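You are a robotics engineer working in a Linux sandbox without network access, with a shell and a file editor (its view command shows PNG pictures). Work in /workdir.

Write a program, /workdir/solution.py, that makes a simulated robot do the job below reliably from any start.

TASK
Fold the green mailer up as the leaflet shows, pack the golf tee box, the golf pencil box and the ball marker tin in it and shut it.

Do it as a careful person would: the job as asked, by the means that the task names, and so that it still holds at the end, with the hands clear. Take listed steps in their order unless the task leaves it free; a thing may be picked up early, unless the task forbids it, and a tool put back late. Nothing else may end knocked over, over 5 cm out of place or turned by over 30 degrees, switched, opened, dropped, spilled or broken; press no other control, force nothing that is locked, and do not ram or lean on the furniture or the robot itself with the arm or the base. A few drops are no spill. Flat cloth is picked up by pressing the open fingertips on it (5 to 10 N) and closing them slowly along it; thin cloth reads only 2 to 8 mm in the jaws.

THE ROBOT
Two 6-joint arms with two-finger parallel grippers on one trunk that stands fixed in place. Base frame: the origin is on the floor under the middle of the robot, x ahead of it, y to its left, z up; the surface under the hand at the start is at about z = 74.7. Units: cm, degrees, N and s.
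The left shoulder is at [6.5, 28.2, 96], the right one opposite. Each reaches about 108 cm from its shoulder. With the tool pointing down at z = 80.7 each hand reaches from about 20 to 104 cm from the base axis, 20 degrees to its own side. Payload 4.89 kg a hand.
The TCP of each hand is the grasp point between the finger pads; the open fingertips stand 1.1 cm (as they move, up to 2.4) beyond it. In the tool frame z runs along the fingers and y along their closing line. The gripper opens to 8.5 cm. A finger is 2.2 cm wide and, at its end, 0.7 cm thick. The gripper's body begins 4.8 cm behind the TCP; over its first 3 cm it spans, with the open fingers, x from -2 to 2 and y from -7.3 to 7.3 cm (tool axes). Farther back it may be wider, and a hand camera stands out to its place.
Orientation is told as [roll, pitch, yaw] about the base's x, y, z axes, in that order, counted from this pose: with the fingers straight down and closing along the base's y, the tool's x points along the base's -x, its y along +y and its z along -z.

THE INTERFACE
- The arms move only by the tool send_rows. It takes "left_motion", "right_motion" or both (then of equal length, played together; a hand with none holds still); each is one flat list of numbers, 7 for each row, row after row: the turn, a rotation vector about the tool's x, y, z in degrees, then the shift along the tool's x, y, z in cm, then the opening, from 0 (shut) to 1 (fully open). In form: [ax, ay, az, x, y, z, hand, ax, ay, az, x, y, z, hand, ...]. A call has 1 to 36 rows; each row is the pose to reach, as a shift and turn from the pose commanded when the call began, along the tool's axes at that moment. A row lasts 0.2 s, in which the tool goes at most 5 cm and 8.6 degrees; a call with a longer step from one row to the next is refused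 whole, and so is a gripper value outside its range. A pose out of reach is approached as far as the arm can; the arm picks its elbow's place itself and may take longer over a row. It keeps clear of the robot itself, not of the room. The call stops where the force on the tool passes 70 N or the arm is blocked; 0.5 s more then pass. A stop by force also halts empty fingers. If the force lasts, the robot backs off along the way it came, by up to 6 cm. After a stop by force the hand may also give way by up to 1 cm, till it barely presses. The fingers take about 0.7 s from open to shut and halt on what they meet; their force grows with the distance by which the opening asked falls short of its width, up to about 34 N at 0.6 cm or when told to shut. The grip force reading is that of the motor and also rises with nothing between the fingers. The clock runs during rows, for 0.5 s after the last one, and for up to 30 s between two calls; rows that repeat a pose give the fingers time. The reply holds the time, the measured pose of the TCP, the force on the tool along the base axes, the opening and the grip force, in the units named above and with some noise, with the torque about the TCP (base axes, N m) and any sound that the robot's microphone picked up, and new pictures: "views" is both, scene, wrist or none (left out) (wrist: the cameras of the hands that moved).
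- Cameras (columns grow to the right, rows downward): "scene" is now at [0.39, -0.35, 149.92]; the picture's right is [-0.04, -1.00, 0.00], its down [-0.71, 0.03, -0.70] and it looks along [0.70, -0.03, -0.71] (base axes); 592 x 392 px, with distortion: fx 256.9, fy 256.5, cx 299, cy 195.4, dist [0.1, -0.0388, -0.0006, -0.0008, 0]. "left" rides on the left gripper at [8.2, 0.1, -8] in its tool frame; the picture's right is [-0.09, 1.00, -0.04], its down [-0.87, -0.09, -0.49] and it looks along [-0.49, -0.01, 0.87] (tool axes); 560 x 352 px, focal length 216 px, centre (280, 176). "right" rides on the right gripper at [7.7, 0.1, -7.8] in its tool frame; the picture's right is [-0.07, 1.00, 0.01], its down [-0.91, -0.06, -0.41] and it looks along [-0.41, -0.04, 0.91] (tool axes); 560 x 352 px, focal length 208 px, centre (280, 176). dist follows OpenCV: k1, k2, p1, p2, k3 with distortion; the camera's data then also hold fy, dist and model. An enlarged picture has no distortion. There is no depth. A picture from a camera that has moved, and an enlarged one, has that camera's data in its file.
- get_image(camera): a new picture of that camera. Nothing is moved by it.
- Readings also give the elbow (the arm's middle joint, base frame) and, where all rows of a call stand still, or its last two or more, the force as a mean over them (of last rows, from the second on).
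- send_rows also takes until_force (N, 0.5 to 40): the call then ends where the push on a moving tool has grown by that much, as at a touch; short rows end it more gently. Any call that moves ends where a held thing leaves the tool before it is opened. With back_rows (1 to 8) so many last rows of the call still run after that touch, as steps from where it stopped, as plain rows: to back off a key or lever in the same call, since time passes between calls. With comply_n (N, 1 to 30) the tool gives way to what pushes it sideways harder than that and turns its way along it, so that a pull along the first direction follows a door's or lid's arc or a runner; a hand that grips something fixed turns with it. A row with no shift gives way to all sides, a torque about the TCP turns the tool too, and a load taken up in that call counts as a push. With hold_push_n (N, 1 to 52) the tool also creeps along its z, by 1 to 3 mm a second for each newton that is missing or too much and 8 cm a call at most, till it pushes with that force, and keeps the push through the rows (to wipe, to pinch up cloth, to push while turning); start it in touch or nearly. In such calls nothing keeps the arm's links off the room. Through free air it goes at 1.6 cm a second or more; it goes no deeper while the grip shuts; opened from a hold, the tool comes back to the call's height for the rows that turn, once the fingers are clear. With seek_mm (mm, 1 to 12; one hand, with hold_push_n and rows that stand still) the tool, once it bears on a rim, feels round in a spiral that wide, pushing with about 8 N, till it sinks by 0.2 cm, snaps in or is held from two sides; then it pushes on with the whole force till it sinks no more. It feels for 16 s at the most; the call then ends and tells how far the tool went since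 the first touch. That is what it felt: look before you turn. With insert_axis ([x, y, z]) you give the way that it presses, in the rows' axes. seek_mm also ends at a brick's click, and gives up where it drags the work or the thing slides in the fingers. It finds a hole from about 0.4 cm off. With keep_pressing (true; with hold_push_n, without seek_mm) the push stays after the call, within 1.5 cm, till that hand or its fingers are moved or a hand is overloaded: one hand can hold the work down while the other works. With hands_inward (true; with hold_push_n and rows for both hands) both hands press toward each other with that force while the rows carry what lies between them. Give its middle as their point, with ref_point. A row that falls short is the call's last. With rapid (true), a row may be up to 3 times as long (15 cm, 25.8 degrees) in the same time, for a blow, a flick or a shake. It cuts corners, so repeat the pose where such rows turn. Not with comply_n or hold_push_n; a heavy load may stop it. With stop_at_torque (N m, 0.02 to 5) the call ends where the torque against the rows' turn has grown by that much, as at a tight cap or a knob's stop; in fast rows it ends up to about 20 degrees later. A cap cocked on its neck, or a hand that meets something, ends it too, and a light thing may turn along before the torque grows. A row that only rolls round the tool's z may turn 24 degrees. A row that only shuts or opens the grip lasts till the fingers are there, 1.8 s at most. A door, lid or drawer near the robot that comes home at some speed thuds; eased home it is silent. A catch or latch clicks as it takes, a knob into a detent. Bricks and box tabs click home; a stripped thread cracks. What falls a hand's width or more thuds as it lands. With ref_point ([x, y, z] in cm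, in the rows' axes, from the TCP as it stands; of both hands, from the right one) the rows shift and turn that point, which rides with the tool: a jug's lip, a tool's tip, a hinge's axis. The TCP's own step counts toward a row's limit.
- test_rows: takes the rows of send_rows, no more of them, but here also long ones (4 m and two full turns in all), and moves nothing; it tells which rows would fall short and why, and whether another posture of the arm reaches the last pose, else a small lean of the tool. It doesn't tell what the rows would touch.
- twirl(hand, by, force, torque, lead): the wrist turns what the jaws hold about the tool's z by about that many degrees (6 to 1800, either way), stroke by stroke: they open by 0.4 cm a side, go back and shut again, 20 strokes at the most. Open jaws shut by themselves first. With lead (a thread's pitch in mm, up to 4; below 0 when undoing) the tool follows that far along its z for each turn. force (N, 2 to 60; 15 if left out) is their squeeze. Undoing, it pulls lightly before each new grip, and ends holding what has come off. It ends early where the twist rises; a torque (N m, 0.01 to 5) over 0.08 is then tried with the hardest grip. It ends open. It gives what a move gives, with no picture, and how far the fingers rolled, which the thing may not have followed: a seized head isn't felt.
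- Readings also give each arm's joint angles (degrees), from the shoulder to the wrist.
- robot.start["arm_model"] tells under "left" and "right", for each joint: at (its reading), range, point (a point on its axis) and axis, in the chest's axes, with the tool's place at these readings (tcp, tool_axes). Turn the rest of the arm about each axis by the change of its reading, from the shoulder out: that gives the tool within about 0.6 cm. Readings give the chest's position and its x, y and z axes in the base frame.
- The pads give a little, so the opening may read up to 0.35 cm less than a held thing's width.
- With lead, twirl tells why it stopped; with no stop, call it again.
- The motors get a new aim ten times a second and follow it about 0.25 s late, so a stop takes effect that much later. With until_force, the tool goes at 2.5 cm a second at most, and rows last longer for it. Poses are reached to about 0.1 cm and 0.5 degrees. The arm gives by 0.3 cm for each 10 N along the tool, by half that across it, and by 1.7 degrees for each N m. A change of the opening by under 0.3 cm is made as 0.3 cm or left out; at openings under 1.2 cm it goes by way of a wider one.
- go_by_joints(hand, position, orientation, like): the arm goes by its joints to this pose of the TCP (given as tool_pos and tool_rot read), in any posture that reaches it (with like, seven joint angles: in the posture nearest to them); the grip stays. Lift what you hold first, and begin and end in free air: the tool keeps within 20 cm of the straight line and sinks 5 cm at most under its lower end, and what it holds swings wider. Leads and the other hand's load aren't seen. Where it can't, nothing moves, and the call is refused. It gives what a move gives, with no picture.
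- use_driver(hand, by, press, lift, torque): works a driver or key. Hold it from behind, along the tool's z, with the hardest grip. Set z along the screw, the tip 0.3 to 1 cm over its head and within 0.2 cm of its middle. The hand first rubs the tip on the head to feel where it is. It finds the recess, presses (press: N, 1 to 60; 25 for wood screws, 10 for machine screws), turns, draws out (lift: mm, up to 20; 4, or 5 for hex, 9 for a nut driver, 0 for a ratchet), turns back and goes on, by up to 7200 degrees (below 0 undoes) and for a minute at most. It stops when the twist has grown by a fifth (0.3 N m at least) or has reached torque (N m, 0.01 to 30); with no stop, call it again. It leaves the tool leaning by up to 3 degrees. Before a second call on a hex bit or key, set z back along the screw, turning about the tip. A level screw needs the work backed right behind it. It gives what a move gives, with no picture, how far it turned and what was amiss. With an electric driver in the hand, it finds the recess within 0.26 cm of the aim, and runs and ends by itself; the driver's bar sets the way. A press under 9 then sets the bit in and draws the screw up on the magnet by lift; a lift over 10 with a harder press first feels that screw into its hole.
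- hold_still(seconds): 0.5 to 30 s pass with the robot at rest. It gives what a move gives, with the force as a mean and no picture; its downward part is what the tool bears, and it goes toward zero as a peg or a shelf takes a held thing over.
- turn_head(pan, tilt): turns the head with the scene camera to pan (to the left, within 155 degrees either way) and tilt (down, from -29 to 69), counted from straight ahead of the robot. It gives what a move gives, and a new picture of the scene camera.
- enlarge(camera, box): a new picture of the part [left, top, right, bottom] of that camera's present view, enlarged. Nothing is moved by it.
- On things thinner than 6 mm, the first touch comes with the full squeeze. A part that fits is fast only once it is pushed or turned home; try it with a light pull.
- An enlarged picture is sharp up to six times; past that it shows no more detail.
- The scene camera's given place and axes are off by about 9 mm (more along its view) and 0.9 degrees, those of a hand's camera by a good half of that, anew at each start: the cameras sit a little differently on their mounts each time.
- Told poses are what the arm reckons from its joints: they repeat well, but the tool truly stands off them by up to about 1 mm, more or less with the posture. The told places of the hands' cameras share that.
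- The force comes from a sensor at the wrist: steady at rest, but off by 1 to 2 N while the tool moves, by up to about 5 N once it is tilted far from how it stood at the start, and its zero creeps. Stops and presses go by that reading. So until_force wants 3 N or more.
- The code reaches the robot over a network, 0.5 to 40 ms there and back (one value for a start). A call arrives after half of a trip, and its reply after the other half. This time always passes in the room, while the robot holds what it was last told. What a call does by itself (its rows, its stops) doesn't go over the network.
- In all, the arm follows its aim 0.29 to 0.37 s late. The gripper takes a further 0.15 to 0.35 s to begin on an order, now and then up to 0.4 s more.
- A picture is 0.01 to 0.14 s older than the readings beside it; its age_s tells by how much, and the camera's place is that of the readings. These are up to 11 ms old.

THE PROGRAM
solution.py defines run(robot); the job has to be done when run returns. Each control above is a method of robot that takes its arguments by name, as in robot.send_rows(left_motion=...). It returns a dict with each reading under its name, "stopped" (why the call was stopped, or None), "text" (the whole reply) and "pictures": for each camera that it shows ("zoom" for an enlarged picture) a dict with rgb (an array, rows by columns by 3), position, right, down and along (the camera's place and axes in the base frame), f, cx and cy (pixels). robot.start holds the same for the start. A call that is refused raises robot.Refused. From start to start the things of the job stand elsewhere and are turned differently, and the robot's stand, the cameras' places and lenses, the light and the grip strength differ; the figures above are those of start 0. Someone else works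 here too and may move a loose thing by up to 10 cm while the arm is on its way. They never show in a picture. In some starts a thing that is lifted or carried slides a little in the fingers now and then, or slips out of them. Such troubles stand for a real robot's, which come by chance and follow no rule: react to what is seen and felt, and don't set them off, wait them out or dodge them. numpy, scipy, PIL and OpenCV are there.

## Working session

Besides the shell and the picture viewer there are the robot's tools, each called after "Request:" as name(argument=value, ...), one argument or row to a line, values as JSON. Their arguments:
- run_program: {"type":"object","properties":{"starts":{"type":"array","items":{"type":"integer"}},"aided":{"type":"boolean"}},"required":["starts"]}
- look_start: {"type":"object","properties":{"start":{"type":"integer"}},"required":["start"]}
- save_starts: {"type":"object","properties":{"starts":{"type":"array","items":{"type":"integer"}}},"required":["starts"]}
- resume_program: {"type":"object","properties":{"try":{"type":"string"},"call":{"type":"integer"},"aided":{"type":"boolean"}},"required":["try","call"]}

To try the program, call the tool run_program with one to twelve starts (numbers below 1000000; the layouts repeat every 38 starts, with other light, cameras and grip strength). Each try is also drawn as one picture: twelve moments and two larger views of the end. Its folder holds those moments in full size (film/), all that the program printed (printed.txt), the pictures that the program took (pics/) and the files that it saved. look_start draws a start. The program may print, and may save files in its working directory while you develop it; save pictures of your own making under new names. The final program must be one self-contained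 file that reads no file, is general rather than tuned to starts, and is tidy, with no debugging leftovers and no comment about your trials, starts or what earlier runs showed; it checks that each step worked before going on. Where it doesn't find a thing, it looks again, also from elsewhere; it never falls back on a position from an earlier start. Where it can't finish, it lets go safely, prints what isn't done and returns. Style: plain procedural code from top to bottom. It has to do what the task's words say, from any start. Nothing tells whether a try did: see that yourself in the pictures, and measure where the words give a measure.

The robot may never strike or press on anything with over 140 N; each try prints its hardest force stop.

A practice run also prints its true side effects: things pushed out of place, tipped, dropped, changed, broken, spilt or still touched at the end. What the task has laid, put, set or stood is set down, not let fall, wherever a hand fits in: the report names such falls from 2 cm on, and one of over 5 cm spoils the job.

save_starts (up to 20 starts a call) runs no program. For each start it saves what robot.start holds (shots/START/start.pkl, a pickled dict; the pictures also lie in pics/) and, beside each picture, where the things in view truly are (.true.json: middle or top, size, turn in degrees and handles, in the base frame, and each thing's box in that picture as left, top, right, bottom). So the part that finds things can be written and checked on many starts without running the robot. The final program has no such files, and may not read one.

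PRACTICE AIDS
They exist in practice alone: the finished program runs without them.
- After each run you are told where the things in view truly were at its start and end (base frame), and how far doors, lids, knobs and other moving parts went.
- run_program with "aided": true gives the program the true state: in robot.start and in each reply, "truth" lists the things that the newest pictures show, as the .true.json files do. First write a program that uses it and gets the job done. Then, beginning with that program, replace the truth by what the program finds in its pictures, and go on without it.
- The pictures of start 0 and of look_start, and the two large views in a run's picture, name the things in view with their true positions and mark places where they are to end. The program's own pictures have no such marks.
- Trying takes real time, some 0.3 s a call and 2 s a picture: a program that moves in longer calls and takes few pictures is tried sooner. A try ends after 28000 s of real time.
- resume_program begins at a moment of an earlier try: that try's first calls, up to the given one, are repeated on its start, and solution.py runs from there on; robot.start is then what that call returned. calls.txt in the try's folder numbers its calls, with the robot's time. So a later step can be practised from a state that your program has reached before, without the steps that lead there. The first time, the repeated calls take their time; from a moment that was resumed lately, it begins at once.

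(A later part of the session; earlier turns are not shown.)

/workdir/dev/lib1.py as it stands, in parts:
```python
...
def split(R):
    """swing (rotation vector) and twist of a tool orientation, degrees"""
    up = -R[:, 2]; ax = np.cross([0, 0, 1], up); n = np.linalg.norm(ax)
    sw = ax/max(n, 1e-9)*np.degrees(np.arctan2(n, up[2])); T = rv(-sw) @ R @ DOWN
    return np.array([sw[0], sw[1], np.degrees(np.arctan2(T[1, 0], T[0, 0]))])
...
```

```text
truly, at the end (base frame, cm): green mailer middle [66.3, 17.9, 74.5], turned -88.0 degrees; golf tee box middle [66.7, 22.5, 75.6], turned -178.0 degrees; green mailer inside top [66.7, 17.9, 74.7], turned -88.0 degrees; golf pencil box middle [67.1, 17.2, 75.5], turned -178.0 degrees; ball marker tin middle [69.4, 12.9, 75.5], turned 125.0 degrees; green mailer left wall top middle [66.1, 26.4, 81.8], turned to 90.9 degrees (shut 90.0, open 0.0); green mailer right wall top middle [66.6, 9.4, 81.9], turned to 86.2 degrees (shut 90.0, open 0.0); green mailer left lid wing middle [66.3, 25.7, 78.9], turned to 89.4 degrees (shut 90.0, open 0.0); green mailer left outer wall middle [66.0, 26.8, 78.2], turned to 89.6 degrees (shut 90.0, open 0.0); green mailer right lid wing middle [66.8, 10.3, 78.9], turned to 90.5 degrees (shut 90.0, open 0.0); green mailer right outer wall middle [66.6, 9.1, 78.2], turned to 89.6 degrees (shut 90.0, open 0.0); green mailer left inner wall middle [66.1, 26.1, 78.2], turned to 88.5 degrees (shut 90.0, open 0.0); green mailer right inner wall middle [66.6, 9.8, 78.3], turned to 93.2 degrees (shut 90.0, open 0.0); green mailer left back ear middle [69.1, 26.5, 78.0], turned to 89.5 degrees (shut 90.0, open 0.0); green mailer left front ear middle [62.9, 26.3, 78.1], turned to 89.5 degrees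 (shut 90.0, open 0.0); green mailer right front ear middle [63.4, 9.3, 78.1], turned to 89.5 degrees (shut 90.0, open 0.0)
truly, parts that move: green mailer front wall turns from 90 (shut) to 0 (open) degrees: 0 at the start, 0 to 140.9 on the way, 89.3 at the end; green mailer left front ear turns from 90 (shut) to 0 (open) degrees: -0 at the start, -12 to 150.4 on the way, 89.5 at the end; green mailer left outer wall turns from 90 (shut) to 0 (open) degrees: -0 at the start, -0 to 90.3 on the way, 89.6 at the end; green mailer right front ear turns from 90 (shut) to 0 (open) degrees: -0 at the start, -12 to 147.7 on the way, 89.5 at the end; green mailer left wall top turns from 90 (shut) to 0 (open) degrees: 0 at the start, 0 to 98.1 on the way, 90.9 at the end; green mailer left inner wall turns from 90 (shut) to 0 (open) degrees: 0 at the start, 0 to 109.8 on the way, 88.5 at the end; green mailer right outer wall turns from 90 (shut) to 0 (open) degrees: -0 at the start, -0 to 90.3 on the way, 89.6 at the end; green mailer back wall turns from 90 (shut) to 0 (open) degrees: -0 at the start, -0 to 151.6 on the way, 91 at the end

start 26: the program ran to its end; ended at 862 s after 358 calls; force stops 0; side effects: none; picture: runs/058_start26/film.png
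truly, at the start (base frame, cm): green mailer middle [43.3, 18.7, 75.0], turned -52.0 degrees; golf tee box middle [49.9, -25.2, 76.2], turned -96.0 degrees; green mailer inside top [43.6, 19.0, 75.2], turned -52.0 degrees; golf pencil box middle [39.9, -23.5, 76.1], turned -116.0 degrees; ball marker tin middle [34.3, -22.3, 76.1], turned -113.0 degrees; green mailer tuck flap middle [64.7, 35.6, 75.0], turned to -0.0 degrees (shut 90.0, open 0.0); green mailer right lid wing middle [64.2, 21.9, 75.0], turned to 0.0 degrees (shut 90.0, open 0.0); gift tray middle [40.4, -24.7, 75.4], turned 89.0 degrees; green mailer lid middle [57.8, 30.1, 75.0], turned to -0.0 degrees (shut 90.0, open 0.0); green mailer right back ear middle [57.3, 15.7, 75.0], turned to 0.0 degrees (shut 90.0, open 0.0); green mailer back wall middle [50.6, 24.5, 75.0], turned to -0.0 degrees (shut 90.0, open 0.0); green mailer left lid wing middle [51.3, 38.3, 75.0], turned to 0.0 degrees (shut 90.0, open 0.0); mailer leaflet middle [83.8, 4.5, 88.1], turned -88.0 degrees; green mailer right inner wall middle [55.9, 2.7, 75.0], turned to 0.0 degrees (shut 90.0, open 0.0); green mailer right wall top middle [53.5, 5.8, 75.0], turned to 0.0 degrees (shut 90.0, open 0.0); green mailer left back ear middle [43.7, 33.1, 75.0], turned to 0.0 degrees (shut 90.0, open 0.0)
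truly, at the end (base frame, cm): green mailer middle [58.6, 12.0, 75.0], turned -89.0 degrees; green mailer inside top [59.0, 12.1, 75.2], turned -89.0 degrees; green mailer right wall top middle [58.7, 3.5, 82.3], turned to 84.8 degrees (shut 90.0, open 0.0); green mailer left wall top middle [58.4, 20.6, 82.3], turned to 91.1 degrees (shut 90.0, open 0.0); green mailer right lid wing middle [58.9, 4.3, 79.4], turned to 89.2 degrees (shut 90.0, open 0.0); green mailer right outer wall middle [58.7, 3.2, 78.7], turned to 89.6 degrees (shut 90.0, open 0.0); green mailer left lid wing middle [58.6, 19.8, 79.4], turned to 89.2 degrees (shut 90.0, open 0.0); green mailer left outer wall middle [58.4, 20.9, 78.7], turned to 89.6 degrees (shut 90.0, open 0.0); green mailer right inner wall middle [58.7, 3.9, 78.8], turned to 94.6 degrees (shut 90.0, open 0.0); green mailer left inner wall middle [58.4, 20.2, 78.7], turned to 88.4 degrees (shut 90.0, open 0.0); green mailer right front ear middle [55.5, 3.5, 78.6], turned to 89.5 degrees (shut 90.0, open 0.0); green mailer left front ear middle [55.2, 20.5, 78.6], turned to 89.5 degrees (shut 90.0, open 0.0); green mailer left back ear middle [61.5, 20.6, 78.5], turned to 89.5 degrees (shut 90.0, open 0.0); green mailer lid middle [58.6, 12.0, 82.1], turned to 91.4 degrees (shut 90.0, open 0.0); green mailer back wall middle [64.1, 12.1, 78.7], turned to 91.0 degrees (shut 90.0, open 0.0); green mailer front wall middle [52.9, 11.9, 78.6], turned to 89.3 degrees (shut 90.0, open 0.0)
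truly, parts that move: green mailer tuck flap turns from 90 (shut) to 0 (open) degrees: -0 at the start, -10 to 122.4 on the way, 88.3 at the end; green mailer right lid wing turns from 90 (shut) to 0 (open) degrees: 0 at the start, 0 to 149.3 on the way, 89.2 at the end; green mailer lid turns from 90 (shut) to 0 (open) degrees: -0 at the start, -5.8 to 91.4 on the way, 91.4 at the end; green mailer right back ear turns from 90 (shut) to 0 (open) degrees: 0 at the start, -40.1 to 140.6 on the way, 89.5 at the end; green mailer back wall turns from 90 (shut) to 0 (open) degrees: -0 at the start, -0 to 151 on the way, 91 at the end; green mailer left lid wing turns from 90 (shut) to 0 (open) degrees: 0 at the start, 0 to 150.7 on the way, 89.2 at the end; green mailer right inner wall turns from 90 (shut) to 0 (open) degrees: 0 at the start, 0 to 110.2 on the way, 94.6 at the end; green mailer right wall top turns from 90 (shut) to 0 (open) degrees: 0 at the start, 0 to 91.2 on the way, 84.8 at the end

start 27: the program ran to its end; ended at 925 s after 412 calls; force stops 0; side effects: none; picture: runs/058_start27/film.png
truly, at the start (base frame, cm): green mailer middle [39.3, 19.5, 75.3], turned -71.0 degrees; golf tee box middle [51.6, -18.8, 76.4], turned -66.0 degrees; green mailer inside top [39.6, 19.7, 75.4], turned -71.0 degrees; golf pencil box middle [56.0, -25.4, 76.3], turned 27.0 degrees; ball marker tin middle [58.5, -35.4, 76.4], turned 123.0 degrees; green mailer right back ear middle [51.5, 12.1, 75.3], turned to 0.0 degrees (shut 90.0, open 0.0); green mailer right lid wing middle [60.1, 15.7, 75.3], turned to 0.0 degrees (shut 90.0, open 0.0); green mailer back wall middle [48.1, 22.6, 75.3], turned to -0.0 degrees (shut 90.0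, open 0.0); green mailer lid middle [56.7, 25.6, 75.3], turned to -0.0 degrees (shut 90.0, open 0.0); green mailer right outer wall middle [43.4, 7.7, 75.3], turned to -0.0 degrees (shut 90.0, open 0.0); green mailer right wall top middle [44.7, 4.0, 75.3], turned to 0.0 degrees (shut 90.0, open 0.0); gift tray middle [55.4, -26.1, 75.6], turned -153.0 degrees; green mailer right inner wall middle [45.9, 0.3, 75.3], turned to 0.0 degrees (shut 90.0, open 0.0); green mailer tuck flap middle [65.0, 28.5, 75.3], turned to -0.0 degrees (shut 90.0, open 0.0); green mailer right front ear middle [34.2, 6.1, 75.3], turned to -0.0 degrees (shut 90.0, open 0.0); green mailer left back ear middle [44.3, 33.0, 75.3], turned to 0.0 degrees (shut 90.0, open 0.0)
truly, at the end (base frame, cm): green mailer middle [60.6, 11.7, 75.3], turned -90.0 degrees; green mailer inside top [61.0, 11.7, 75.4], turned -90.0 degrees; green mailer right wall top middle [60.6, 3.2, 82.6], turned to 89.6 degrees (shut 90.0, open 0.0); green mailer left wall top middle [60.6, 20.2, 82.6], turned to 89.6 degrees (shut 90.0, open 0.0); green mailer right lid wing middle [60.8, 4.0, 79.6], turned to 89.8 degrees (shut 90.0, open 0.0); green mailer right outer wall middle [60.6, 2.9, 78.9], turned to 89.6 degrees (shut 90.0, open 0.0); green mailer left lid wing middle [60.8, 19.5, 79.6], turned to 89.3 degrees (shut 90.0, open 0.0); green mailer left outer wall middle [60.6, 20.6, 78.9], turned to 89.6 degrees (shut 90.0, open 0.0); green mailer right inner wall middle [60.6, 3.6, 79.0], turned to 89.8 degrees (shut 90.0, open 0.0); green mailer left inner wall middle [60.6, 19.9, 79.0], turned to 89.8 degrees (shut 90.0, open 0.0); green mailer right front ear middle [57.4, 3.2, 78.8], turned to 89.5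 degrees (shut 90.0, open 0.0); green mailer right back ear middle [63.6, 3.2, 78.7], turned to 89.5 degrees (shut 90.0, open 0.0); green mailer left front ear middle [57.4, 20.2, 78.8], turned to 89.5 degrees (shut 90.0, open 0.0); green mailer left back ear middle [63.6, 20.2, 78.7], turned to 89.5 degrees (shut 90.0, open 0.0); green mailer lid middle [60.6, 11.7, 82.3], turned to 91.4 degrees (shut 90.0, open 0.0); gift tray middle [55.4, -26.1, 75.6], turned -153.0 degrees
truly, parts that move: green mailer right back ear turns from 90 (shut) to 0 (open) degrees: 0 at the start, -41.5 to 143 on the way, 89.5 at the end; green mailer right lid wing turns from 90 (shut) to 0 (open) degrees: 0 at the start, 0 to 151.1 on the way, 89.8 at the end; green mailer back wall turns from 90 (shut) to 0 (open) degrees: -0 at the start, -0 to 151.4 on the way, 91 at the end; green mailer lid turns from 90 (shut) to 0 (open) degrees: -0 at the start, -5.3 to 91.4 on the way, 91.4 at the end; green mailer right outer wall turns from 90 (shut) to 0 (open) degrees: -0 at the start, -0 to 90.3 on the way, 89.6 at the end; green mailer right wall top turns from 90 (shut) to 0 (open) degrees: 0 at the start, 0 to 95.8 on the way, 89.6 at the end; green mailer right inner wall turns from 90 (shut) to 0 (open) degrees: 0 at the start, 0 to 109.5 on the way, 89.8 at the end; green mailer tuck flap turns from 90 (shut) to 0 (open) degrees: -0 at the start, -10 to 123.1 on the way, 88.3 at the end
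pack the ball marker tin: the ball marker tin slipped out of the fingers
pack the golf pencil box: the golf pencil box slipped out of the fingers

start 28: the program ran to its end; ended at 828 s after 345 calls; force stops 0; side effects: none; picture: runs/058_start28/film.png
truly, at the start (base frame, cm): green mailer middle [59.8, 24.8, 75.0], turned -90.0 degrees; golf tee box middle [74.8, -24.3, 76.1], turned -156.0 degrees; green mailer inside top [60.2, 24.8, 75.1], turned -90.0 degrees; golf pencil box middle [72.6, -16.0, 76.1], turned 14.0 degrees; ball marker tin middle [68.9, -10.0, 76.1], turned -145.0 degrees; green mailer front wall middle [50.5, 24.7, 75.0], turned to 0.0 degrees (shut 90.0, open 0.0); gift tray middle [72.3, -17.3, 75.3], turned 12.0 degrees; green mailer back wall middle [69.1, 24.8, 75.0], turned to -0.0 degrees (shut 90.0, open 0.0); green mailer right outer wall middle [59.9, 12.3, 75.0], turned to -0.0 degrees (shut 90.0, open 0.0); green mailer right front ear middle [50.7, 13.7, 75.0], turned to -0.0 degrees (shut 90.0, open 0.0); green mailer left outer wall middle [59.7, 37.3, 75.0], turned to -0.0 degrees (shut 90.0, open 0.0); green mailer left front ear middle [50.6, 35.8, 75.0], turned to -0.0 degrees (shut 90.0, open 0.0); green mailer right back ear middle [69.0, 13.8, 75.0], turned to 0.0 degrees (shut 90.0, open 0.0); green mailer left back ear middle [68.9, 35.9, 75.0], turned to 0.0 degrees (shut 90.0, open 0.0); green mailer right wall top middle [59.9, 8.3, 75.0], turned to 0.0 degrees (shut 90.0, open 0.0); green mailer left wall top middle [59.7, 41.3, 75.0], turned to 0.0 degrees (shut 90.0, open 0.0)
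truly, at the end (base frame, cm): green mailer middle [61.6, 15.7, 75.0], turned -87.0 degrees; golf pencil box middle [62.1, 15.5, 76.0], turned 3.0 degrees; ball marker tin middle [64.4, 11.1, 76.0], turned -144.0 degrees; green mailer right wall top middle [61.9, 7.2, 82.3], turned to 89.3 degrees (shut 90.0, open 0.0); green mailer left wall top middle [61.2, 24.2, 82.3], turned to 88.6 degrees (shut 90.0, open 0.0); green mailer right outer wall middle [62.0, 6.9, 78.7], turned to 89.6 degrees (shut 90.0, open 0.0); green mailer right lid wing middle [62.1, 8.1, 79.4], turned to 91.3 degrees (shut 90.0, open 0.0); green mailer left lid wing middle [61.4, 23.4, 79.4], turned to 90.0 degrees (shut 90.0, open 0.0); green mailer left outer wall middle [61.2, 24.6, 78.7], turned to 89.6 degrees (shut 90.0, open 0.0); green mailer right inner wall middle [61.9, 7.6, 78.7], turned to 90.1 degrees (shut 90.0, open 0.0); green mailer left inner wall middle [61.2, 23.9, 78.7], turned to 90.9 degrees (shut 90.0, open 0.0); green mailer right back ear middle [65.0, 7.4, 78.5], turned to 89.5 degrees (shut 90.0, open 0.0); green mailer right front ear middle [58.8, 7.1, 78.5], turned to 89.5 degrees (shut 90.0, open 0.0); green mailer left front ear middle [58.0, 24.1, 78.5], turned to 89.5 degrees (shut 90.0, open 0.0); green mailer left back ear middle [64.2, 24.4, 78.5], turned to 89.5 degrees (shut 90.0, open 0.0); green mailer lid middle [61.6, 15.7, 82.1], turned to 91.4 degrees (shut 90.0, open 0.0)
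truly, parts that move: green mailer front wall turns from 90 (shut) to 0 (open) degrees: 0 at the start, 0 to 141.1 on the way, 89.3 at the end; green mailer back wall turns from 90 (shut) to 0 (open) degrees: -0 at the start, -0 to 151.3 on the way, 91 at the end; green mailer right outer wall turns from 90 (shut) to 0 (open) degrees: -0 at the start, -0.1 to 90.3 on the way, 89.6 at the end; green mailer right front ear turns from 90 (shut) to 0 (open) degrees: -0 at the start, -12.4 to 149.6 on the way, 89.5 at the end; green mailer left outer wall turns from 90 (shut) to 0 (open) degrees: -0 at the start, -0.8 to 90.3 on the way, 89.6 at the end; green mailer left front ear turns from 90 (shut) to 0 (open) degrees: -0 at the start, -12.4 to 149.6 on the way, 89.5 at the end; green mailer right back ear turns from 90 (shut) to 0 (open) degrees: 0 at the start, -41 to 142 on the way, 89.5 at the end; green mailer left back ear turns from 90 (shut) to 0 (open) degrees: 0 at the start, -41 to 143.6 on the way, 89.5 at the end

start 29: the program ran to its end; ended at 842 s after 350 calls; force stops 0; side effects: none; picture: runs/058_start29/film.png
truly, at the start (base frame, cm): green mailer middle [72.0, 21.2, 74.2], turned -104.0 degrees; golf tee box middle [87.1, -20.1, 75.4], turned -158.0 degrees; green mailer inside top [72.3, 21.1, 74.3], turned -104.0 degrees; golf pencil box middle [82.3, -12.6, 75.3], turned -3.0 degrees; ball marker tin middle [80.3, -6.2, 75.3], turned 42.0 degrees; green mailer left front ear middle [65.7, 34.1, 74.2], turned to -0.0 degrees (shut 90.0, open 0.0); green mailer front wall middle [63.0, 23.4, 74.2], turned to 0.0 degrees (shut 90.0, open 0.0); green mailer left outer wall middle [75.0, 33.3, 74.2], turned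 to -0.0 degrees (shut 90.0, open 0.0); green mailer left wall top middle [75.9, 37.2, 74.2], turned to 0.0 degrees (shut 90.0, open 0.0); green mailer left inner wall middle [76.8, 41.0, 74.2], turned to 0.0 degrees (shut 90.0, open 0.0); green mailer left back ear middle [83.5, 29.7, 74.2], turned to 0.0 degrees (shut 90.0, open 0.0); green mailer back wall middle [81.0, 19.0, 74.2], turned to -0.0 degrees (shut 90.0, open 0.0); green mailer right front ear middle [60.4, 12.7, 74.2], turned to -0.0 degrees (shut 90.0, open 0.0); green mailer right outer wall middle [69.0, 9.1, 74.2], turned to -0.0 degrees (shut 90.0, open 0.0); green mailer right back ear middle [78.2, 8.3, 74.2], turned to 0.0 degrees (shut 90.0, open 0.0); green mailer right wall top middle [68.0, 5.2, 74.2], turned to 0.0 degrees (shut 90.0, open 0.0)
truly, at the end (base frame, cm): green mailer middle [67.5, 19.9, 74.2], turned -80.0 degrees; green mailer inside top [67.9, 19.9, 74.3], turned -80.0 degrees; green mailer right wall top middle [69.0, 11.5, 81.5], turned to 88.2 degrees (shut 90.0, open 0.0); green mailer left wall top middle [66.0, 28.3, 81.5], turned to 90.1 degrees (shut 90.0, open 0.0); green mailer right lid wing middle [69.0, 12.3, 78.5], turned to 90.0 degrees (shut 90.0, open 0.0); green mailer right outer wall middle [69.1, 11.2, 77.9], turned to 89.6 degrees (shut 90.0, open 0.0); green mailer left lid wing middle [66.3, 27.5, 78.6], turned to 89.5 degrees (shut 90.0, open 0.0); green mailer left outer wall middle [65.9, 28.6, 77.9], turned to 89.6 degrees (shut 90.0, open 0.0); green mailer right inner wall middle [68.9, 11.9, 77.9], turned to 91.3 degrees (shut 90.0, open 0.0); green mailer left inner wall middle [66.1, 27.9, 77.9], turned to 89.3 degrees (shut 90.0,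 open 0.0); green mailer right front ear middle [65.9, 10.9, 77.7], turned to 89.5 degrees (shut 90.0, open 0.0); green mailer left front ear middle [62.9, 27.7, 77.7], turned to 89.5 degrees (shut 90.0, open 0.0); green mailer left back ear middle [69.0, 28.8, 77.7], turned to 89.5 degrees (shut 90.0, open 0.0); green mailer lid middle [67.5, 19.9, 81.3], turned to 91.3 degrees (shut 90.0, open 0.0); gift tray middle [82.3, -11.8, 74.6], turned 29.0 degrees; green mailer back wall middle [73.0, 20.9, 77.9], turned to 91.0 degrees (shut 90.0, open 0.0)
truly, parts that move: green mailer left front ear turns from 90 (shut) to 0 (open) degrees: -0 at the start, -9.7 to 148.4 on the way, 89.5 at the end; green mailer front wall turns from 90 (shut) to 0 (open) degrees: 0 at the start, 0 to 139.8 on the way, 89.3 at the end; green mailer left outer wall turns from 90 (shut) to 0 (open) degrees: -0 at the start, -0.2 to 90.3 on the way, 89.6 at the end; green mailer left wall top turns from 90 (shut) to 0 (open) degrees: 0 at the start, 0 to 98 on the way, 90.1 at the end; green mailer left inner wall turns from 90 (shut) to 0 (open) degrees: 0 at the start, -0.1 to 109.6 on the way, 89.3 at the end; green mailer left back ear turns from 90 (shut) to 0 (open) degrees: 0 at the start, -40.9 to 142 on the way, 89.5 at the end; green mailer back wall turns from 90 (shut) to 0 (open) degrees: -0 at the start, -0 to 151.2 on the way, 91 at the end; green mailer right front ear turns from 90 (shut) to 0 (open) degrees: -0 at the start, -9.7 to 150.8 on the way, 89.5 at the end
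```

View /workdir/runs/058_start25/film.png

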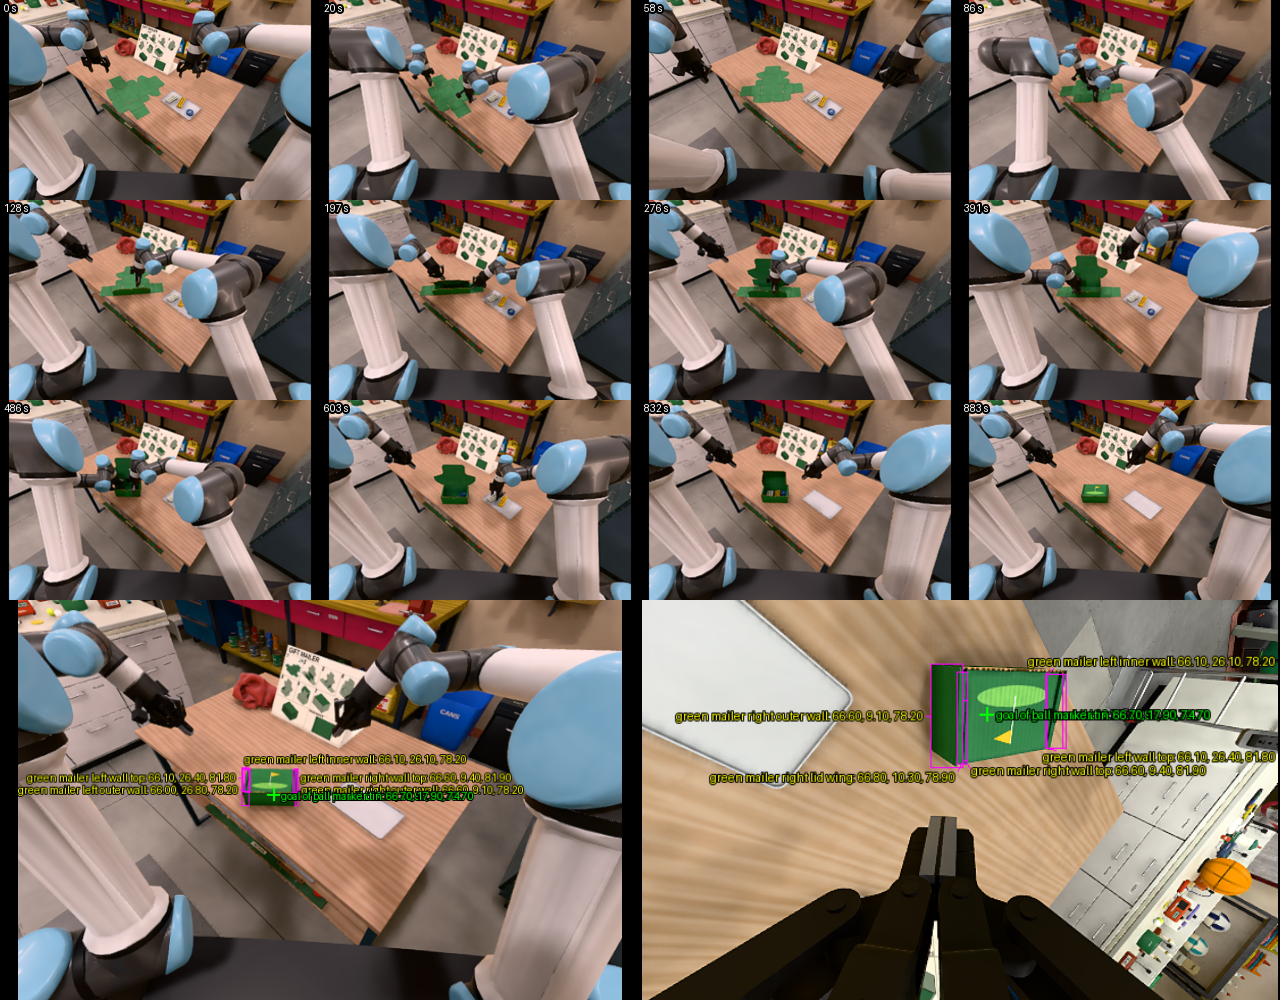

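View /workdir/runs/058_start27/film.png

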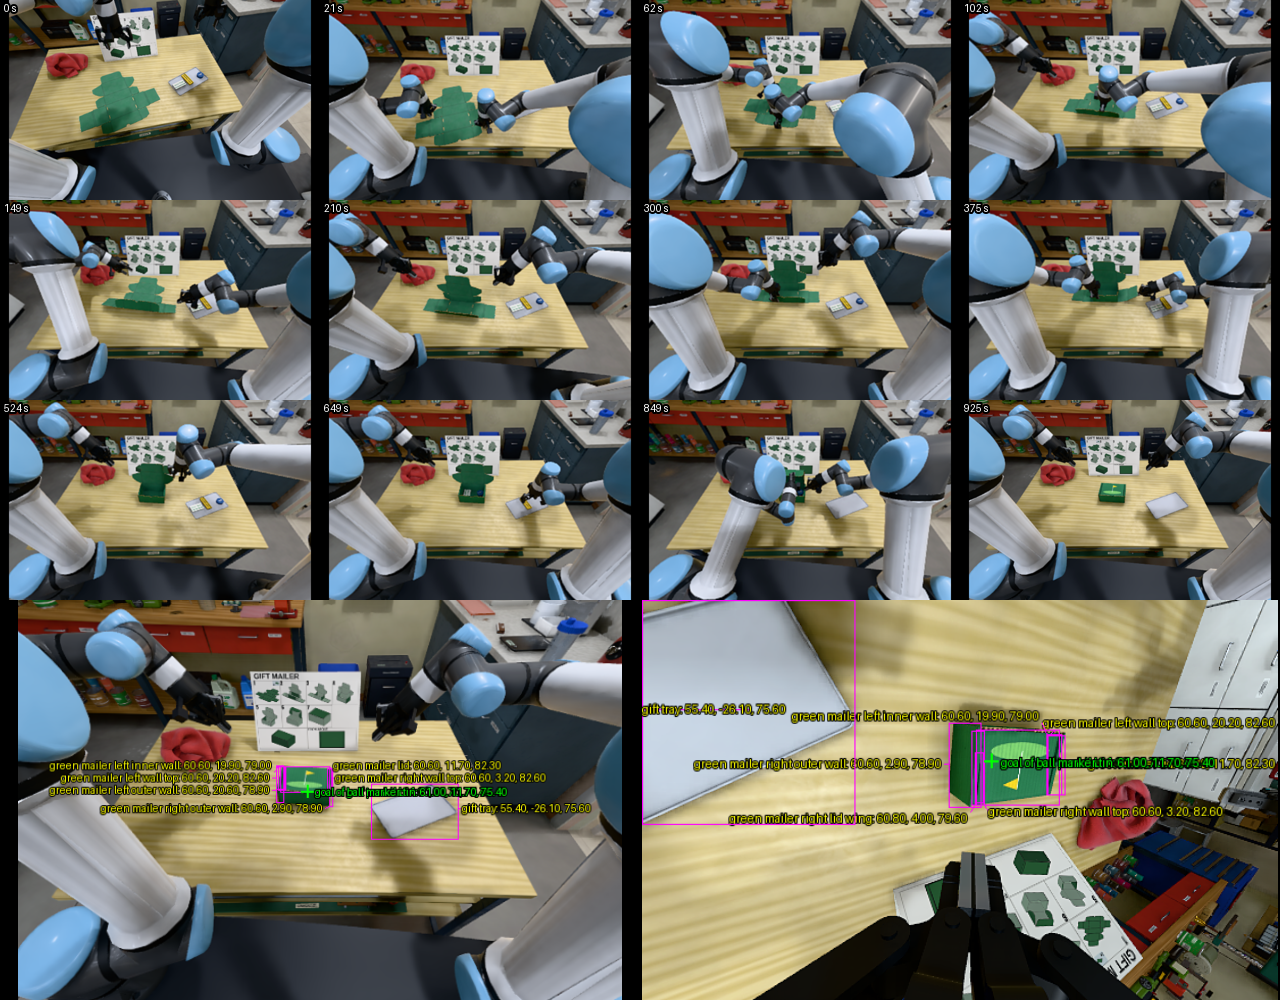

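```bash
cd /workdir; ls runs/058_start27 runs/058_start27/film; ls runs/058_start27/pics | grep png | tr '\n' ' '; grep -n "enlarge\|get_image" runs/058_start27/calls.txt | tail -70
```

```text
runs/058_start27:
calls.txt
film
film.png
pics
printed.txt
solution.py

runs/058_start27/film:
00_0s.png
01_21s.png
02_62s.png
03_102s.png
04_149s.png
05_210s.png
06_300s.png
07_375s.png
08_524s.png
09_649s.png
10_849s.png
11_925s.png
000_left.png 000_right.png 000_scene.png 002_scene.png 005_left.png 006_right.png 020_scene.png 023_left.png 024_right.png 028_zoom.png 029_zoom.png 030_zoom.png 038_zoom.png 053_zoom.png 054_zoom.png 055_zoom.png 096_zoom.png 097_zoom.png 099_zoom.png 108_zoom.png 109_zoom.png 110_zoom.png 130_zoom.png 131_zoom.png 132_zoom.png 151_zoom.png 152_zoom.png 153_zoom.png 185_zoom.png 186_zoom.png 187_zoom.png 215_zoom.png 216_zoom.png 217_zoom.png 226_zoom.png 227_zoom.png 228_zoom.png 229_zoom.png 230_zoom.png 231_zoom.png 232_zoom.png 235_zoom.png 238_zoom.png 250_zoom.png 251_zoom.png 252_zoom.png 255_zoom.png 258_zoom.png 261_zoom.png 262_zoom.png 263_zoom.png 264_zoom.png 267_zoom.png 270_zoom.png 286_zoom.png 289_zoom.png 290_zoom.png 291_zoom.png 292_zoom.png 296_zoom.png 299_zoom.png 312_right.png 321_zoom.png 324_zoom.png 325_zoom.png 326_zoom.png 327_zoom.png 330_zoom.png 333_zoom.png 349_zoom.png 350_zoom.png 351_zoom.png 354_zoom.png 358_zoom.png 361_zoom.png 362_zoom.png 363_zoom.png 364_zoom.png 367_zoom.png 370_zoom.png 382_right.png 389_zoom.png 392_zoom.png 393_zoom.png 394_zoom.png 407_zoom.png 408_zoom.png 409_zoom.png 422_zoom.png 423_zoom.png 424_zoom.png 438_zoom.png 439_zoom.png 440_zoom.png 458_zoom.png 459_zoom.png 460_zoom.png 123:123 347.7 s enlarge
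152:152 417.1 s enlarge
153:153 417.1 s enlarge
154:154 417.1 s enlarge
179:179 476.1 s enlarge
180:180 476.1 s enlarge
181:181 476.2 s enlarge
189:189 496.6 s enlarge
190:190 496.6 s enlarge
191:191 496.7 s enlarge
192:192 497.4 s enlarge
193:193 497.5 s enlarge
194:194 499.7 s enlarge
195:195 501.8 s enlarge
198:198 505.0 s enlarge
201:201 507.5 s enlarge
212:212 526.8 s enlarge
213:213 526.8 s enlarge
214:214 526.8 s enlarge
217:217 531.0 s enlarge
220:220 533.6 s enlarge
223:223 537.1 s enlarge
224:224 537.2 s enlarge
225:225 537.2 s enlarge
226:226 538.0 s enlarge
229:229 541.2 s enlarge
232:232 543.7 s enlarge
247:247 574.8 s enlarge
250:250 578.0 s enlarge
251:251 578.0 s enlarge
252:252 578.1 s enlarge
253:253 578.8 s enlarge
256:256 585.8 s enlarge
259:259 589.5 s enlarge
271:271 616.5 s get_image
280:280 635.4 s enlarge
283:283 639.5 s enlarge
284:284 639.6 s enlarge
285:285 639.6 s enlarge
286:286 640.4 s enlarge
289:289 645.1 s enlarge
292:292 648.9 s enlarge
307:307 678.3 s enlarge
308:308 678.4 s enlarge
309:309 678.4 s enlarge
312:312 682.3 s enlarge
315:315 686.4 s enlarge
318:318 691.8 s enlarge
319:319 691.8 s enlarge
320:320 691.8 s enlarge
321:321 692.6 s enlarge
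324:324 697.2 s enlarge
327:327 700.9 s enlarge
338:338 724.5 s get_image
345:345 738.5 s enlarge
348:348 742.5 s enlarge
349:349 742.5 s enlarge
350:350 742.5 s enlarge
362:362 782.6 s enlarge
363:363 782.7 s enlarge
364:364 782.7 s enlarge
376:376 823.8 s enlarge
377:377 823.8 s enlarge
378:378 823.9 s enlarge
391:391 871.7 s enlarge
392:392 871.8 s enlarge
393:393 871.8 s enlarge
410:410 924.7 s enlarge
411:411 924.8 s enlarge
412:412 924.8 s enlarge
```

```bash
cd /workdir && cat > dev/ends.py <<'E'
import sys,glob,os,re,json
import numpy as np
from PIL import Image, ImageDraw
run=sys.argv[1]
ds=sorted(glob.glob('/workdir/runs/%s_start*'%run),key=lambda d:int(d.split('start')[1]))
W,H=300,210
n=len(ds)
sheet=Image.new('RGB',(W*6,H*((n+1)//2)))
for i,d in enumerate(ds):
    ps=sorted(glob.glob(d+'/pics/*_zoom.png'))
    num=[int(os.path.basename(p)[:3]) for p in ps]
    # last lone zoom that is followed by triples only
    lone=[k for k in range(len(ps)) if (k==0 or num[k]-num[k-1]>2) and k+1<len(ps) and num[k+1]-num[k]>2]
    for j,p in enumerate((ps[lone[-1]],ps[-3],ps[-1])):
        im=Image.open(p).convert('RGB'); im.thumbnail((W,H))
        sheet.paste(im,((i%2*3+j)*W,i//2*H))
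    ImageDraw.Draw(sheet).text((i%2*3*W+4,i//2*H+4),d.split('_')[-1],fill=(255,255,0))
sheet.save('/workdir/pics/s.png')
E
python3 dev/ends.py 058
```

```text
(no output)
```

View /workdir/pics/s.png

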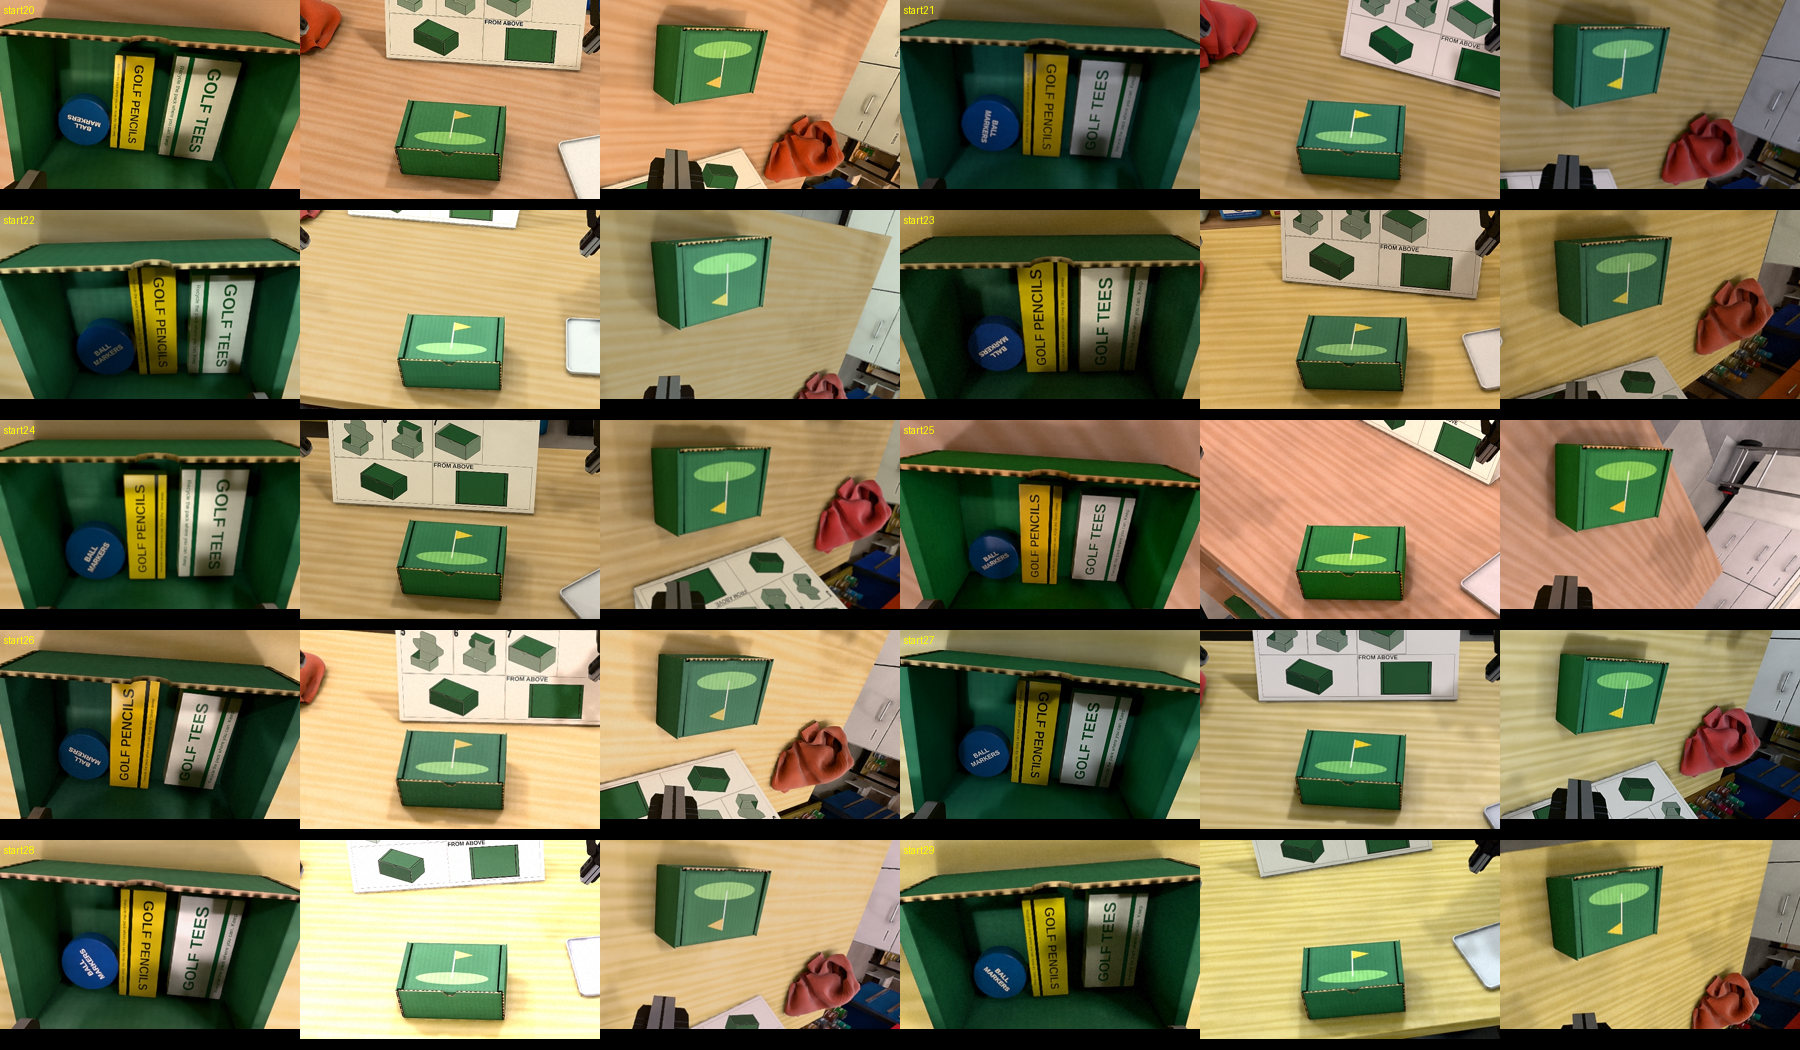

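```bash
cd /workdir && cmp solution.py dev/final_v1.py && echo same
```

```text
same
```

Request:
run_program(
  starts=[30,31,32,33,34,35,36,37,4570,7721,15206,90135],
)

```text
start 30: the program ran to its end; ended at 1016 s after 413 calls; force stops 0; side effects: none; picture: runs/059_start30/film.png
truly, at the start (base frame, cm): green mailer middle [79.5, 28.0, 76.0], turned -105.0 degrees; golf tee box middle [77.9, -11.7, 77.2], turned 57.0 degrees; green mailer inside top [79.9, 27.8, 76.1], turned -105.0 degrees; golf pencil box middle [77.2, -19.8, 77.1], turned 179.0 degrees; ball marker tin middle [81.3, -28.1, 77.1], turned 42.0 degrees; green mailer front wall middle [70.6, 30.4, 76.0], turned to 0.0 degrees (shut 90.0, open 0.0); green mailer right front ear middle [67.8, 19.7, 76.0], turned to -0.0 degrees (shut 90.0, open 0.0); green mailer left front ear middle [73.6, 41.0, 76.0], turned to -0.0 degrees (shut 90.0, open 0.0); green mailer right outer wall middle [76.2, 15.9, 76.0], turned to -0.0 degrees (shut 90.0, open 0.0); green mailer right wall top middle [75.2, 12.1, 76.0], turned to 0.0 degrees (shut 90.0, open 0.0); green mailer left outer wall middle [82.8, 40.0, 76.0], turned to -0.0 degrees (shut 90.0, open 0.0); gift tray middle [79.5, -20.1, 76.3], turned 176.0 degrees; green mailer right inner wall middle [74.1, 8.3, 76.0], turned to 0.0 degrees (shut 90.0, open 0.0); green mailer left wall top middle [83.9, 43.9, 76.0], turned to 0.0 degrees (shut 90.0, open 0.0); green mailer left inner wall middle [84.9, 47.6, 76.0], turned to 0.0 degrees (shut 90.0, open 0.0); green mailer back wall middle [88.5, 25.5, 76.0], turned to -0.0 degrees (shut 90.0, open 0.0)
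truly, at the end (base frame, cm): green mailer middle [66.2, 15.1, 76.0], turned -88.0 degrees; green mailer inside top [66.6, 15.1, 76.1], turned -88.0 degrees; green mailer right wall top middle [66.6, 6.6, 83.2], turned to 92.9 degrees (shut 90.0, open 0.0); green mailer left wall top middle [65.9, 23.6, 83.2], turned to 93.3 degrees (shut 90.0, open 0.0); green mailer right lid wing middle [66.7, 7.4, 80.3], turned to 90.3 degrees (shut 90.0, open 0.0); green mailer right outer wall middle [66.6, 6.2, 79.6], turned to 89.6 degrees (shut 90.0, open 0.0); green mailer left lid wing middle [66.1, 22.8, 80.3], turned to 89.8 degrees (shut 90.0, open 0.0); green mailer left outer wall middle [65.9, 23.9, 79.6], turned to 89.6 degrees (shut 90.0, open 0.0); green mailer right inner wall middle [66.5, 6.9, 79.6], turned to 86.5 degrees (shut 90.0, open 0.0); green mailer right front ear middle [63.4, 6.5, 79.5], turned to 89.5 degrees (shut 90.0, open 0.0); green mailer left inner wall middle [65.9, 23.2, 79.6], turned to 86.1 degrees (shut 90.0, open 0.0); green mailer left front ear middle [62.7, 23.5, 79.5], turned to 89.5 degrees (shut 90.0, open 0.0); green mailer left back ear middle [68.9, 23.7, 79.4], turned to 89.5 degrees (shut 90.0, open 0.0); green mailer lid middle [66.2, 15.1, 83.0], turned to 91.3 degrees (shut 90.0, open 0.0); gift tray middle [79.5, -20.1, 76.3], turned 176.0 degrees; green mailer back wall middle [71.8, 15.3, 79.6], turned to 91.0 degrees (shut 90.0, open 0.0)
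truly, parts that move: green mailer front wall turns from 90 (shut) to 0 (open) degrees: 0 at the start, 0 to 140.9 on the way, 89.3 at the end; green mailer right front ear turns from 90 (shut) to 0 (open) degrees: -0 at the start, -12 to 151.5 on the way, 89.5 at the end; green mailer left front ear turns from 90 (shut) to 0 (open) degrees: -0 at the start, -12 to 149.4 on the way, 89.5 at the end; green mailer right outer wall turns from 90 (shut) to 0 (open) degrees: -0 at the start, -0 to 90.3 on the way, 89.6 at the end; green mailer right wall top turns from 90 (shut) to 0 (open) degrees: 0 at the start, -0.3 to 96.2 on the way, 92.9 at the end; green mailer left outer wall turns from 90 (shut) to 0 (open) degrees: -0 at the start, -0.4 to 90.3 on the way, 89.6 at the end; green mailer right inner wall turns from 90 (shut) to 0 (open) degrees: 0 at the start, 0 to 110 on the way, 86.5 at the end; green mailer left wall top turns from 90 (shut) to 0 (open) degrees: 0 at the start, 0 to 98.2 on the way, 93.3 at the end
raise the back wall: the front wall is not between the fingers
raise the back wall: the front wall is not between the fingers

start 31: the program ran to its end; ended at 822 s after 344 calls; force stops 0; side effects: none; picture: runs/059_start31/film.png
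truly, at the start (base frame, cm): green mailer middle [52.2, 24.6, 74.5], turned -109.0 degrees; golf tee box middle [45.6, -9.2, 75.7], turned 25.0 degrees; green mailer inside top [52.6, 24.4, 74.6], turned -109.0 degrees; golf pencil box middle [45.0, -17.5, 75.6], turned 177.0 degrees; ball marker tin middle [44.9, -24.1, 75.5], turned 101.0 degrees; green mailer left inner wall middle [58.9, 43.8, 74.5], turned to 0.0 degrees (shut 90.0, open 0.0); green mailer left wall top middle [57.6, 40.1, 74.5], turned to 0.0 degrees (shut 90.0, open 0.0); green mailer left back ear middle [64.5, 31.9, 74.5], turned to 0.0 degrees (shut 90.0, open 0.0); green mailer left outer wall middle [56.3, 36.4, 74.5], turned to -0.0 degrees (shut 90.0, open 0.0); gift tray middle [45.0, -17.5, 74.8], turned 176.0 degrees; green mailer left lid wing middle [73.0, 28.3, 74.5], turned to 0.0 degrees (shut 90.0, open 0.0); green mailer left front ear middle [47.2, 38.0, 74.5], turned to -0.0 degrees (shut 90.0, open 0.0); green mailer back wall middle [61.0, 21.5, 74.5], turned to -0.0 degrees (shut 90.0, open 0.0); green mailer right lid wing middle [66.1, 8.7, 74.5], turned to 0.0 degrees (shut 90.0, open 0.0); green mailer lid middle [69.6, 18.5, 74.5], turned to -0.0 degrees (shut 90.0, open 0.0); green mailer front wall middle [43.4, 27.6, 74.5], turned to 0.0 degrees (shut 90.0, open 0.0)
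truly, at the end (base frame, cm): green mailer middle [61.5, 12.8, 74.5], turned -91.0 degrees; golf tee box middle [62.0, 17.5, 75.6], turned -1.0 degrees; green mailer inside top [61.9, 12.8, 74.6], turned -91.0 degrees; golf pencil box middle [62.1, 12.4, 75.5], turned 180.0 degrees; ball marker tin middle [64.4, 7.9, 75.4], turned 100.0 degrees; green mailer right wall top middle [61.4, 4.3, 81.8], turned to 89.7 degrees (shut 90.0, open 0.0); green mailer left wall top middle [61.6, 21.3, 81.8], turned to 90.2 degrees (shut 90.0, open 0.0); green mailer right outer wall middle [61.4, 3.9, 78.2], turned to 89.6 degrees (shut 90.0, open 0.0); green mailer right lid wing middle [61.6, 5.2, 78.8], turned to 91.7 degrees (shut 90.0, open 0.0); green mailer left lid wing middle [61.7, 20.5, 78.8], turned to 89.2 degrees (shut 90.0, open 0.0); green mailer left outer wall middle [61.6, 21.6, 78.2], turned to 89.6 degrees (shut 90.0, open 0.0); green mailer right inner wall middle [61.4, 4.7, 78.2], turned to 89.7 degrees (shut 90.0, open 0.0); green mailer left inner wall middle [61.6, 20.9, 78.2], turned to 89.2 degrees (shut 90.0, open 0.0); green mailer right front ear middle [58.2, 4.3, 78.0], turned to 89.5 degrees (shut 90.0, open 0.0); green mailer right back ear middle [64.4, 4.2, 77.9], turned to 89.5 degrees (shut 90.0, open 0.0); green mailer left front ear middle [58.4, 21.3, 78.0], turned to 89.5 degrees (shut 90.0, open 0.0)
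truly, parts that move: green mailer left inner wall turns from 90 (shut) to 0 (open) degrees: 0 at the start, 0 to 109.8 on the way, 89.2 at the end; green mailer left wall top turns from 90 (shut) to 0 (open) degrees: 0 at the start, 0 to 98.1 on the way, 90.2 at the end; green mailer left back ear turns from 90 (shut) to 0 (open) degrees: 0 at the start, -38.6 to 142.3 on the way, 89.5 at the end; green mailer left outer wall turns from 90 (shut) to 0 (open) degrees: -0 at the start, -0.7 to 90.3 on the way, 89.6 at the end; green mailer left lid wing turns from 90 (shut) to 0 (open) degrees: 0 at the start, 0 to 149.3 on the way, 89.2 at the end; green mailer left front ear turns from 90 (shut) to 0 (open) degrees: -0 at the start, -10.3 to 148.8 on the way, 89.5 at the end; green mailer back wall turns from 90 (shut) to 0 (open) degrees: -0 at the start, -0 to 150.7 on the way, 91 at the end; green mailer right lid wing turns from 90 (shut) to 0 (open) degrees: 0 at the start, 0 to 154.2 on the way, 91.7 at the end

start 32: the program ran to its end; ended at 833 s after 354 calls; force stops 0; side effects: none; picture: runs/059_start32/film.png
truly, at the start (base frame, cm): green mailer middle [65.1, 24.7, 75.8], turned -106.0 degrees; golf tee box middle [62.6, -25.0, 76.9], turned 178.0 degrees; green mailer inside top [65.4, 24.6, 75.9], turned -106.0 degrees; golf pencil box middle [61.2, -16.4, 76.8], turned 166.0 degrees; ball marker tin middle [62.3, -10.9, 76.8], turned -100.0 degrees; green mailer front wall middle [56.1, 27.2, 75.8], turned to -0.0 degrees (shut 90.0, open 0.0); green mailer left front ear middle [59.2, 37.7, 75.8], turned to -0.0 degrees (shut 90.0, open 0.0); green mailer left outer wall middle [68.4, 36.7, 75.8], turned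 to -0.0 degrees (shut 90.0, open 0.0); green mailer right front ear middle [53.3, 16.5, 75.8], turned to -0.0 degrees (shut 90.0, open 0.0); gift tray middle [63.3, -18.2, 76.1], turned -9.0 degrees; green mailer left wall top middle [69.5, 40.5, 75.8], turned to 0.0 degrees (shut 90.0, open 0.0); green mailer right outer wall middle [61.7, 12.6, 75.8], turned to -0.0 degrees (shut 90.0, open 0.0); green mailer back wall middle [74.0, 22.1, 75.8], turned to -0.0 degrees (shut 90.0, open 0.0); green mailer left back ear middle [76.9, 32.8, 75.8], turned to 0.0 degrees (shut 90.0, open 0.0); green mailer left inner wall middle [70.6, 44.3, 75.8], turned to 0.0 degrees (shut 90.0, open 0.0); green mailer right wall top middle [60.6, 8.8, 75.8], turned to 0.0 degrees (shut 90.0, open 0.0)
truly, at the end (base frame, cm): green mailer middle [63.4, 13.9, 75.8], turned -87.0 degrees; green mailer inside top [63.8, 13.9, 75.9], turned -87.0 degrees; green mailer right wall top middle [63.9, 5.4, 83.1], turned to 86.3 degrees (shut 90.0, open 0.0); green mailer left wall top middle [62.9, 22.4, 83.1], turned to 89.0 degrees (shut 90.0, open 0.0); green mailer right lid wing middle [64.1, 6.2, 80.1], turned to 90.1 degrees (shut 90.0, open 0.0); green mailer left lid wing middle [63.2, 21.6, 80.1], turned to 89.2 degrees (shut 90.0, open 0.0); green mailer right outer wall middle [64.0, 5.1, 79.4], turned to 89.6 degrees (shut 90.0, open 0.0); green mailer left outer wall middle [62.9, 22.7, 79.4], turned to 89.6 degrees (shut 90.0, open 0.0); green mailer right inner wall middle [63.9, 5.8, 79.5], turned to 93.1 degrees (shut 90.0, open 0.0); green mailer left inner wall middle [62.9, 22.0, 79.5], turned to 90.4 degrees (shut 90.0, open 0.0); green mailer right front ear middle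 [60.8, 5.2, 79.3], turned to 89.5 degrees (shut 90.0, open 0.0); green mailer left front ear middle [59.8, 22.2, 79.3], turned to 89.5 degrees (shut 90.0, open 0.0); green mailer left back ear middle [66.0, 22.6, 79.2], turned to 89.5 degrees (shut 90.0, open 0.0); gift tray middle [63.3, -18.2, 76.1], turned -9.0 degrees; green mailer lid middle [63.5, 13.9, 82.8], turned to 91.4 degrees (shut 90.0, open 0.0); green mailer back wall middle [69.0, 14.2, 79.4], turned to 91.0 degrees (shut 90.0, open 0.0)
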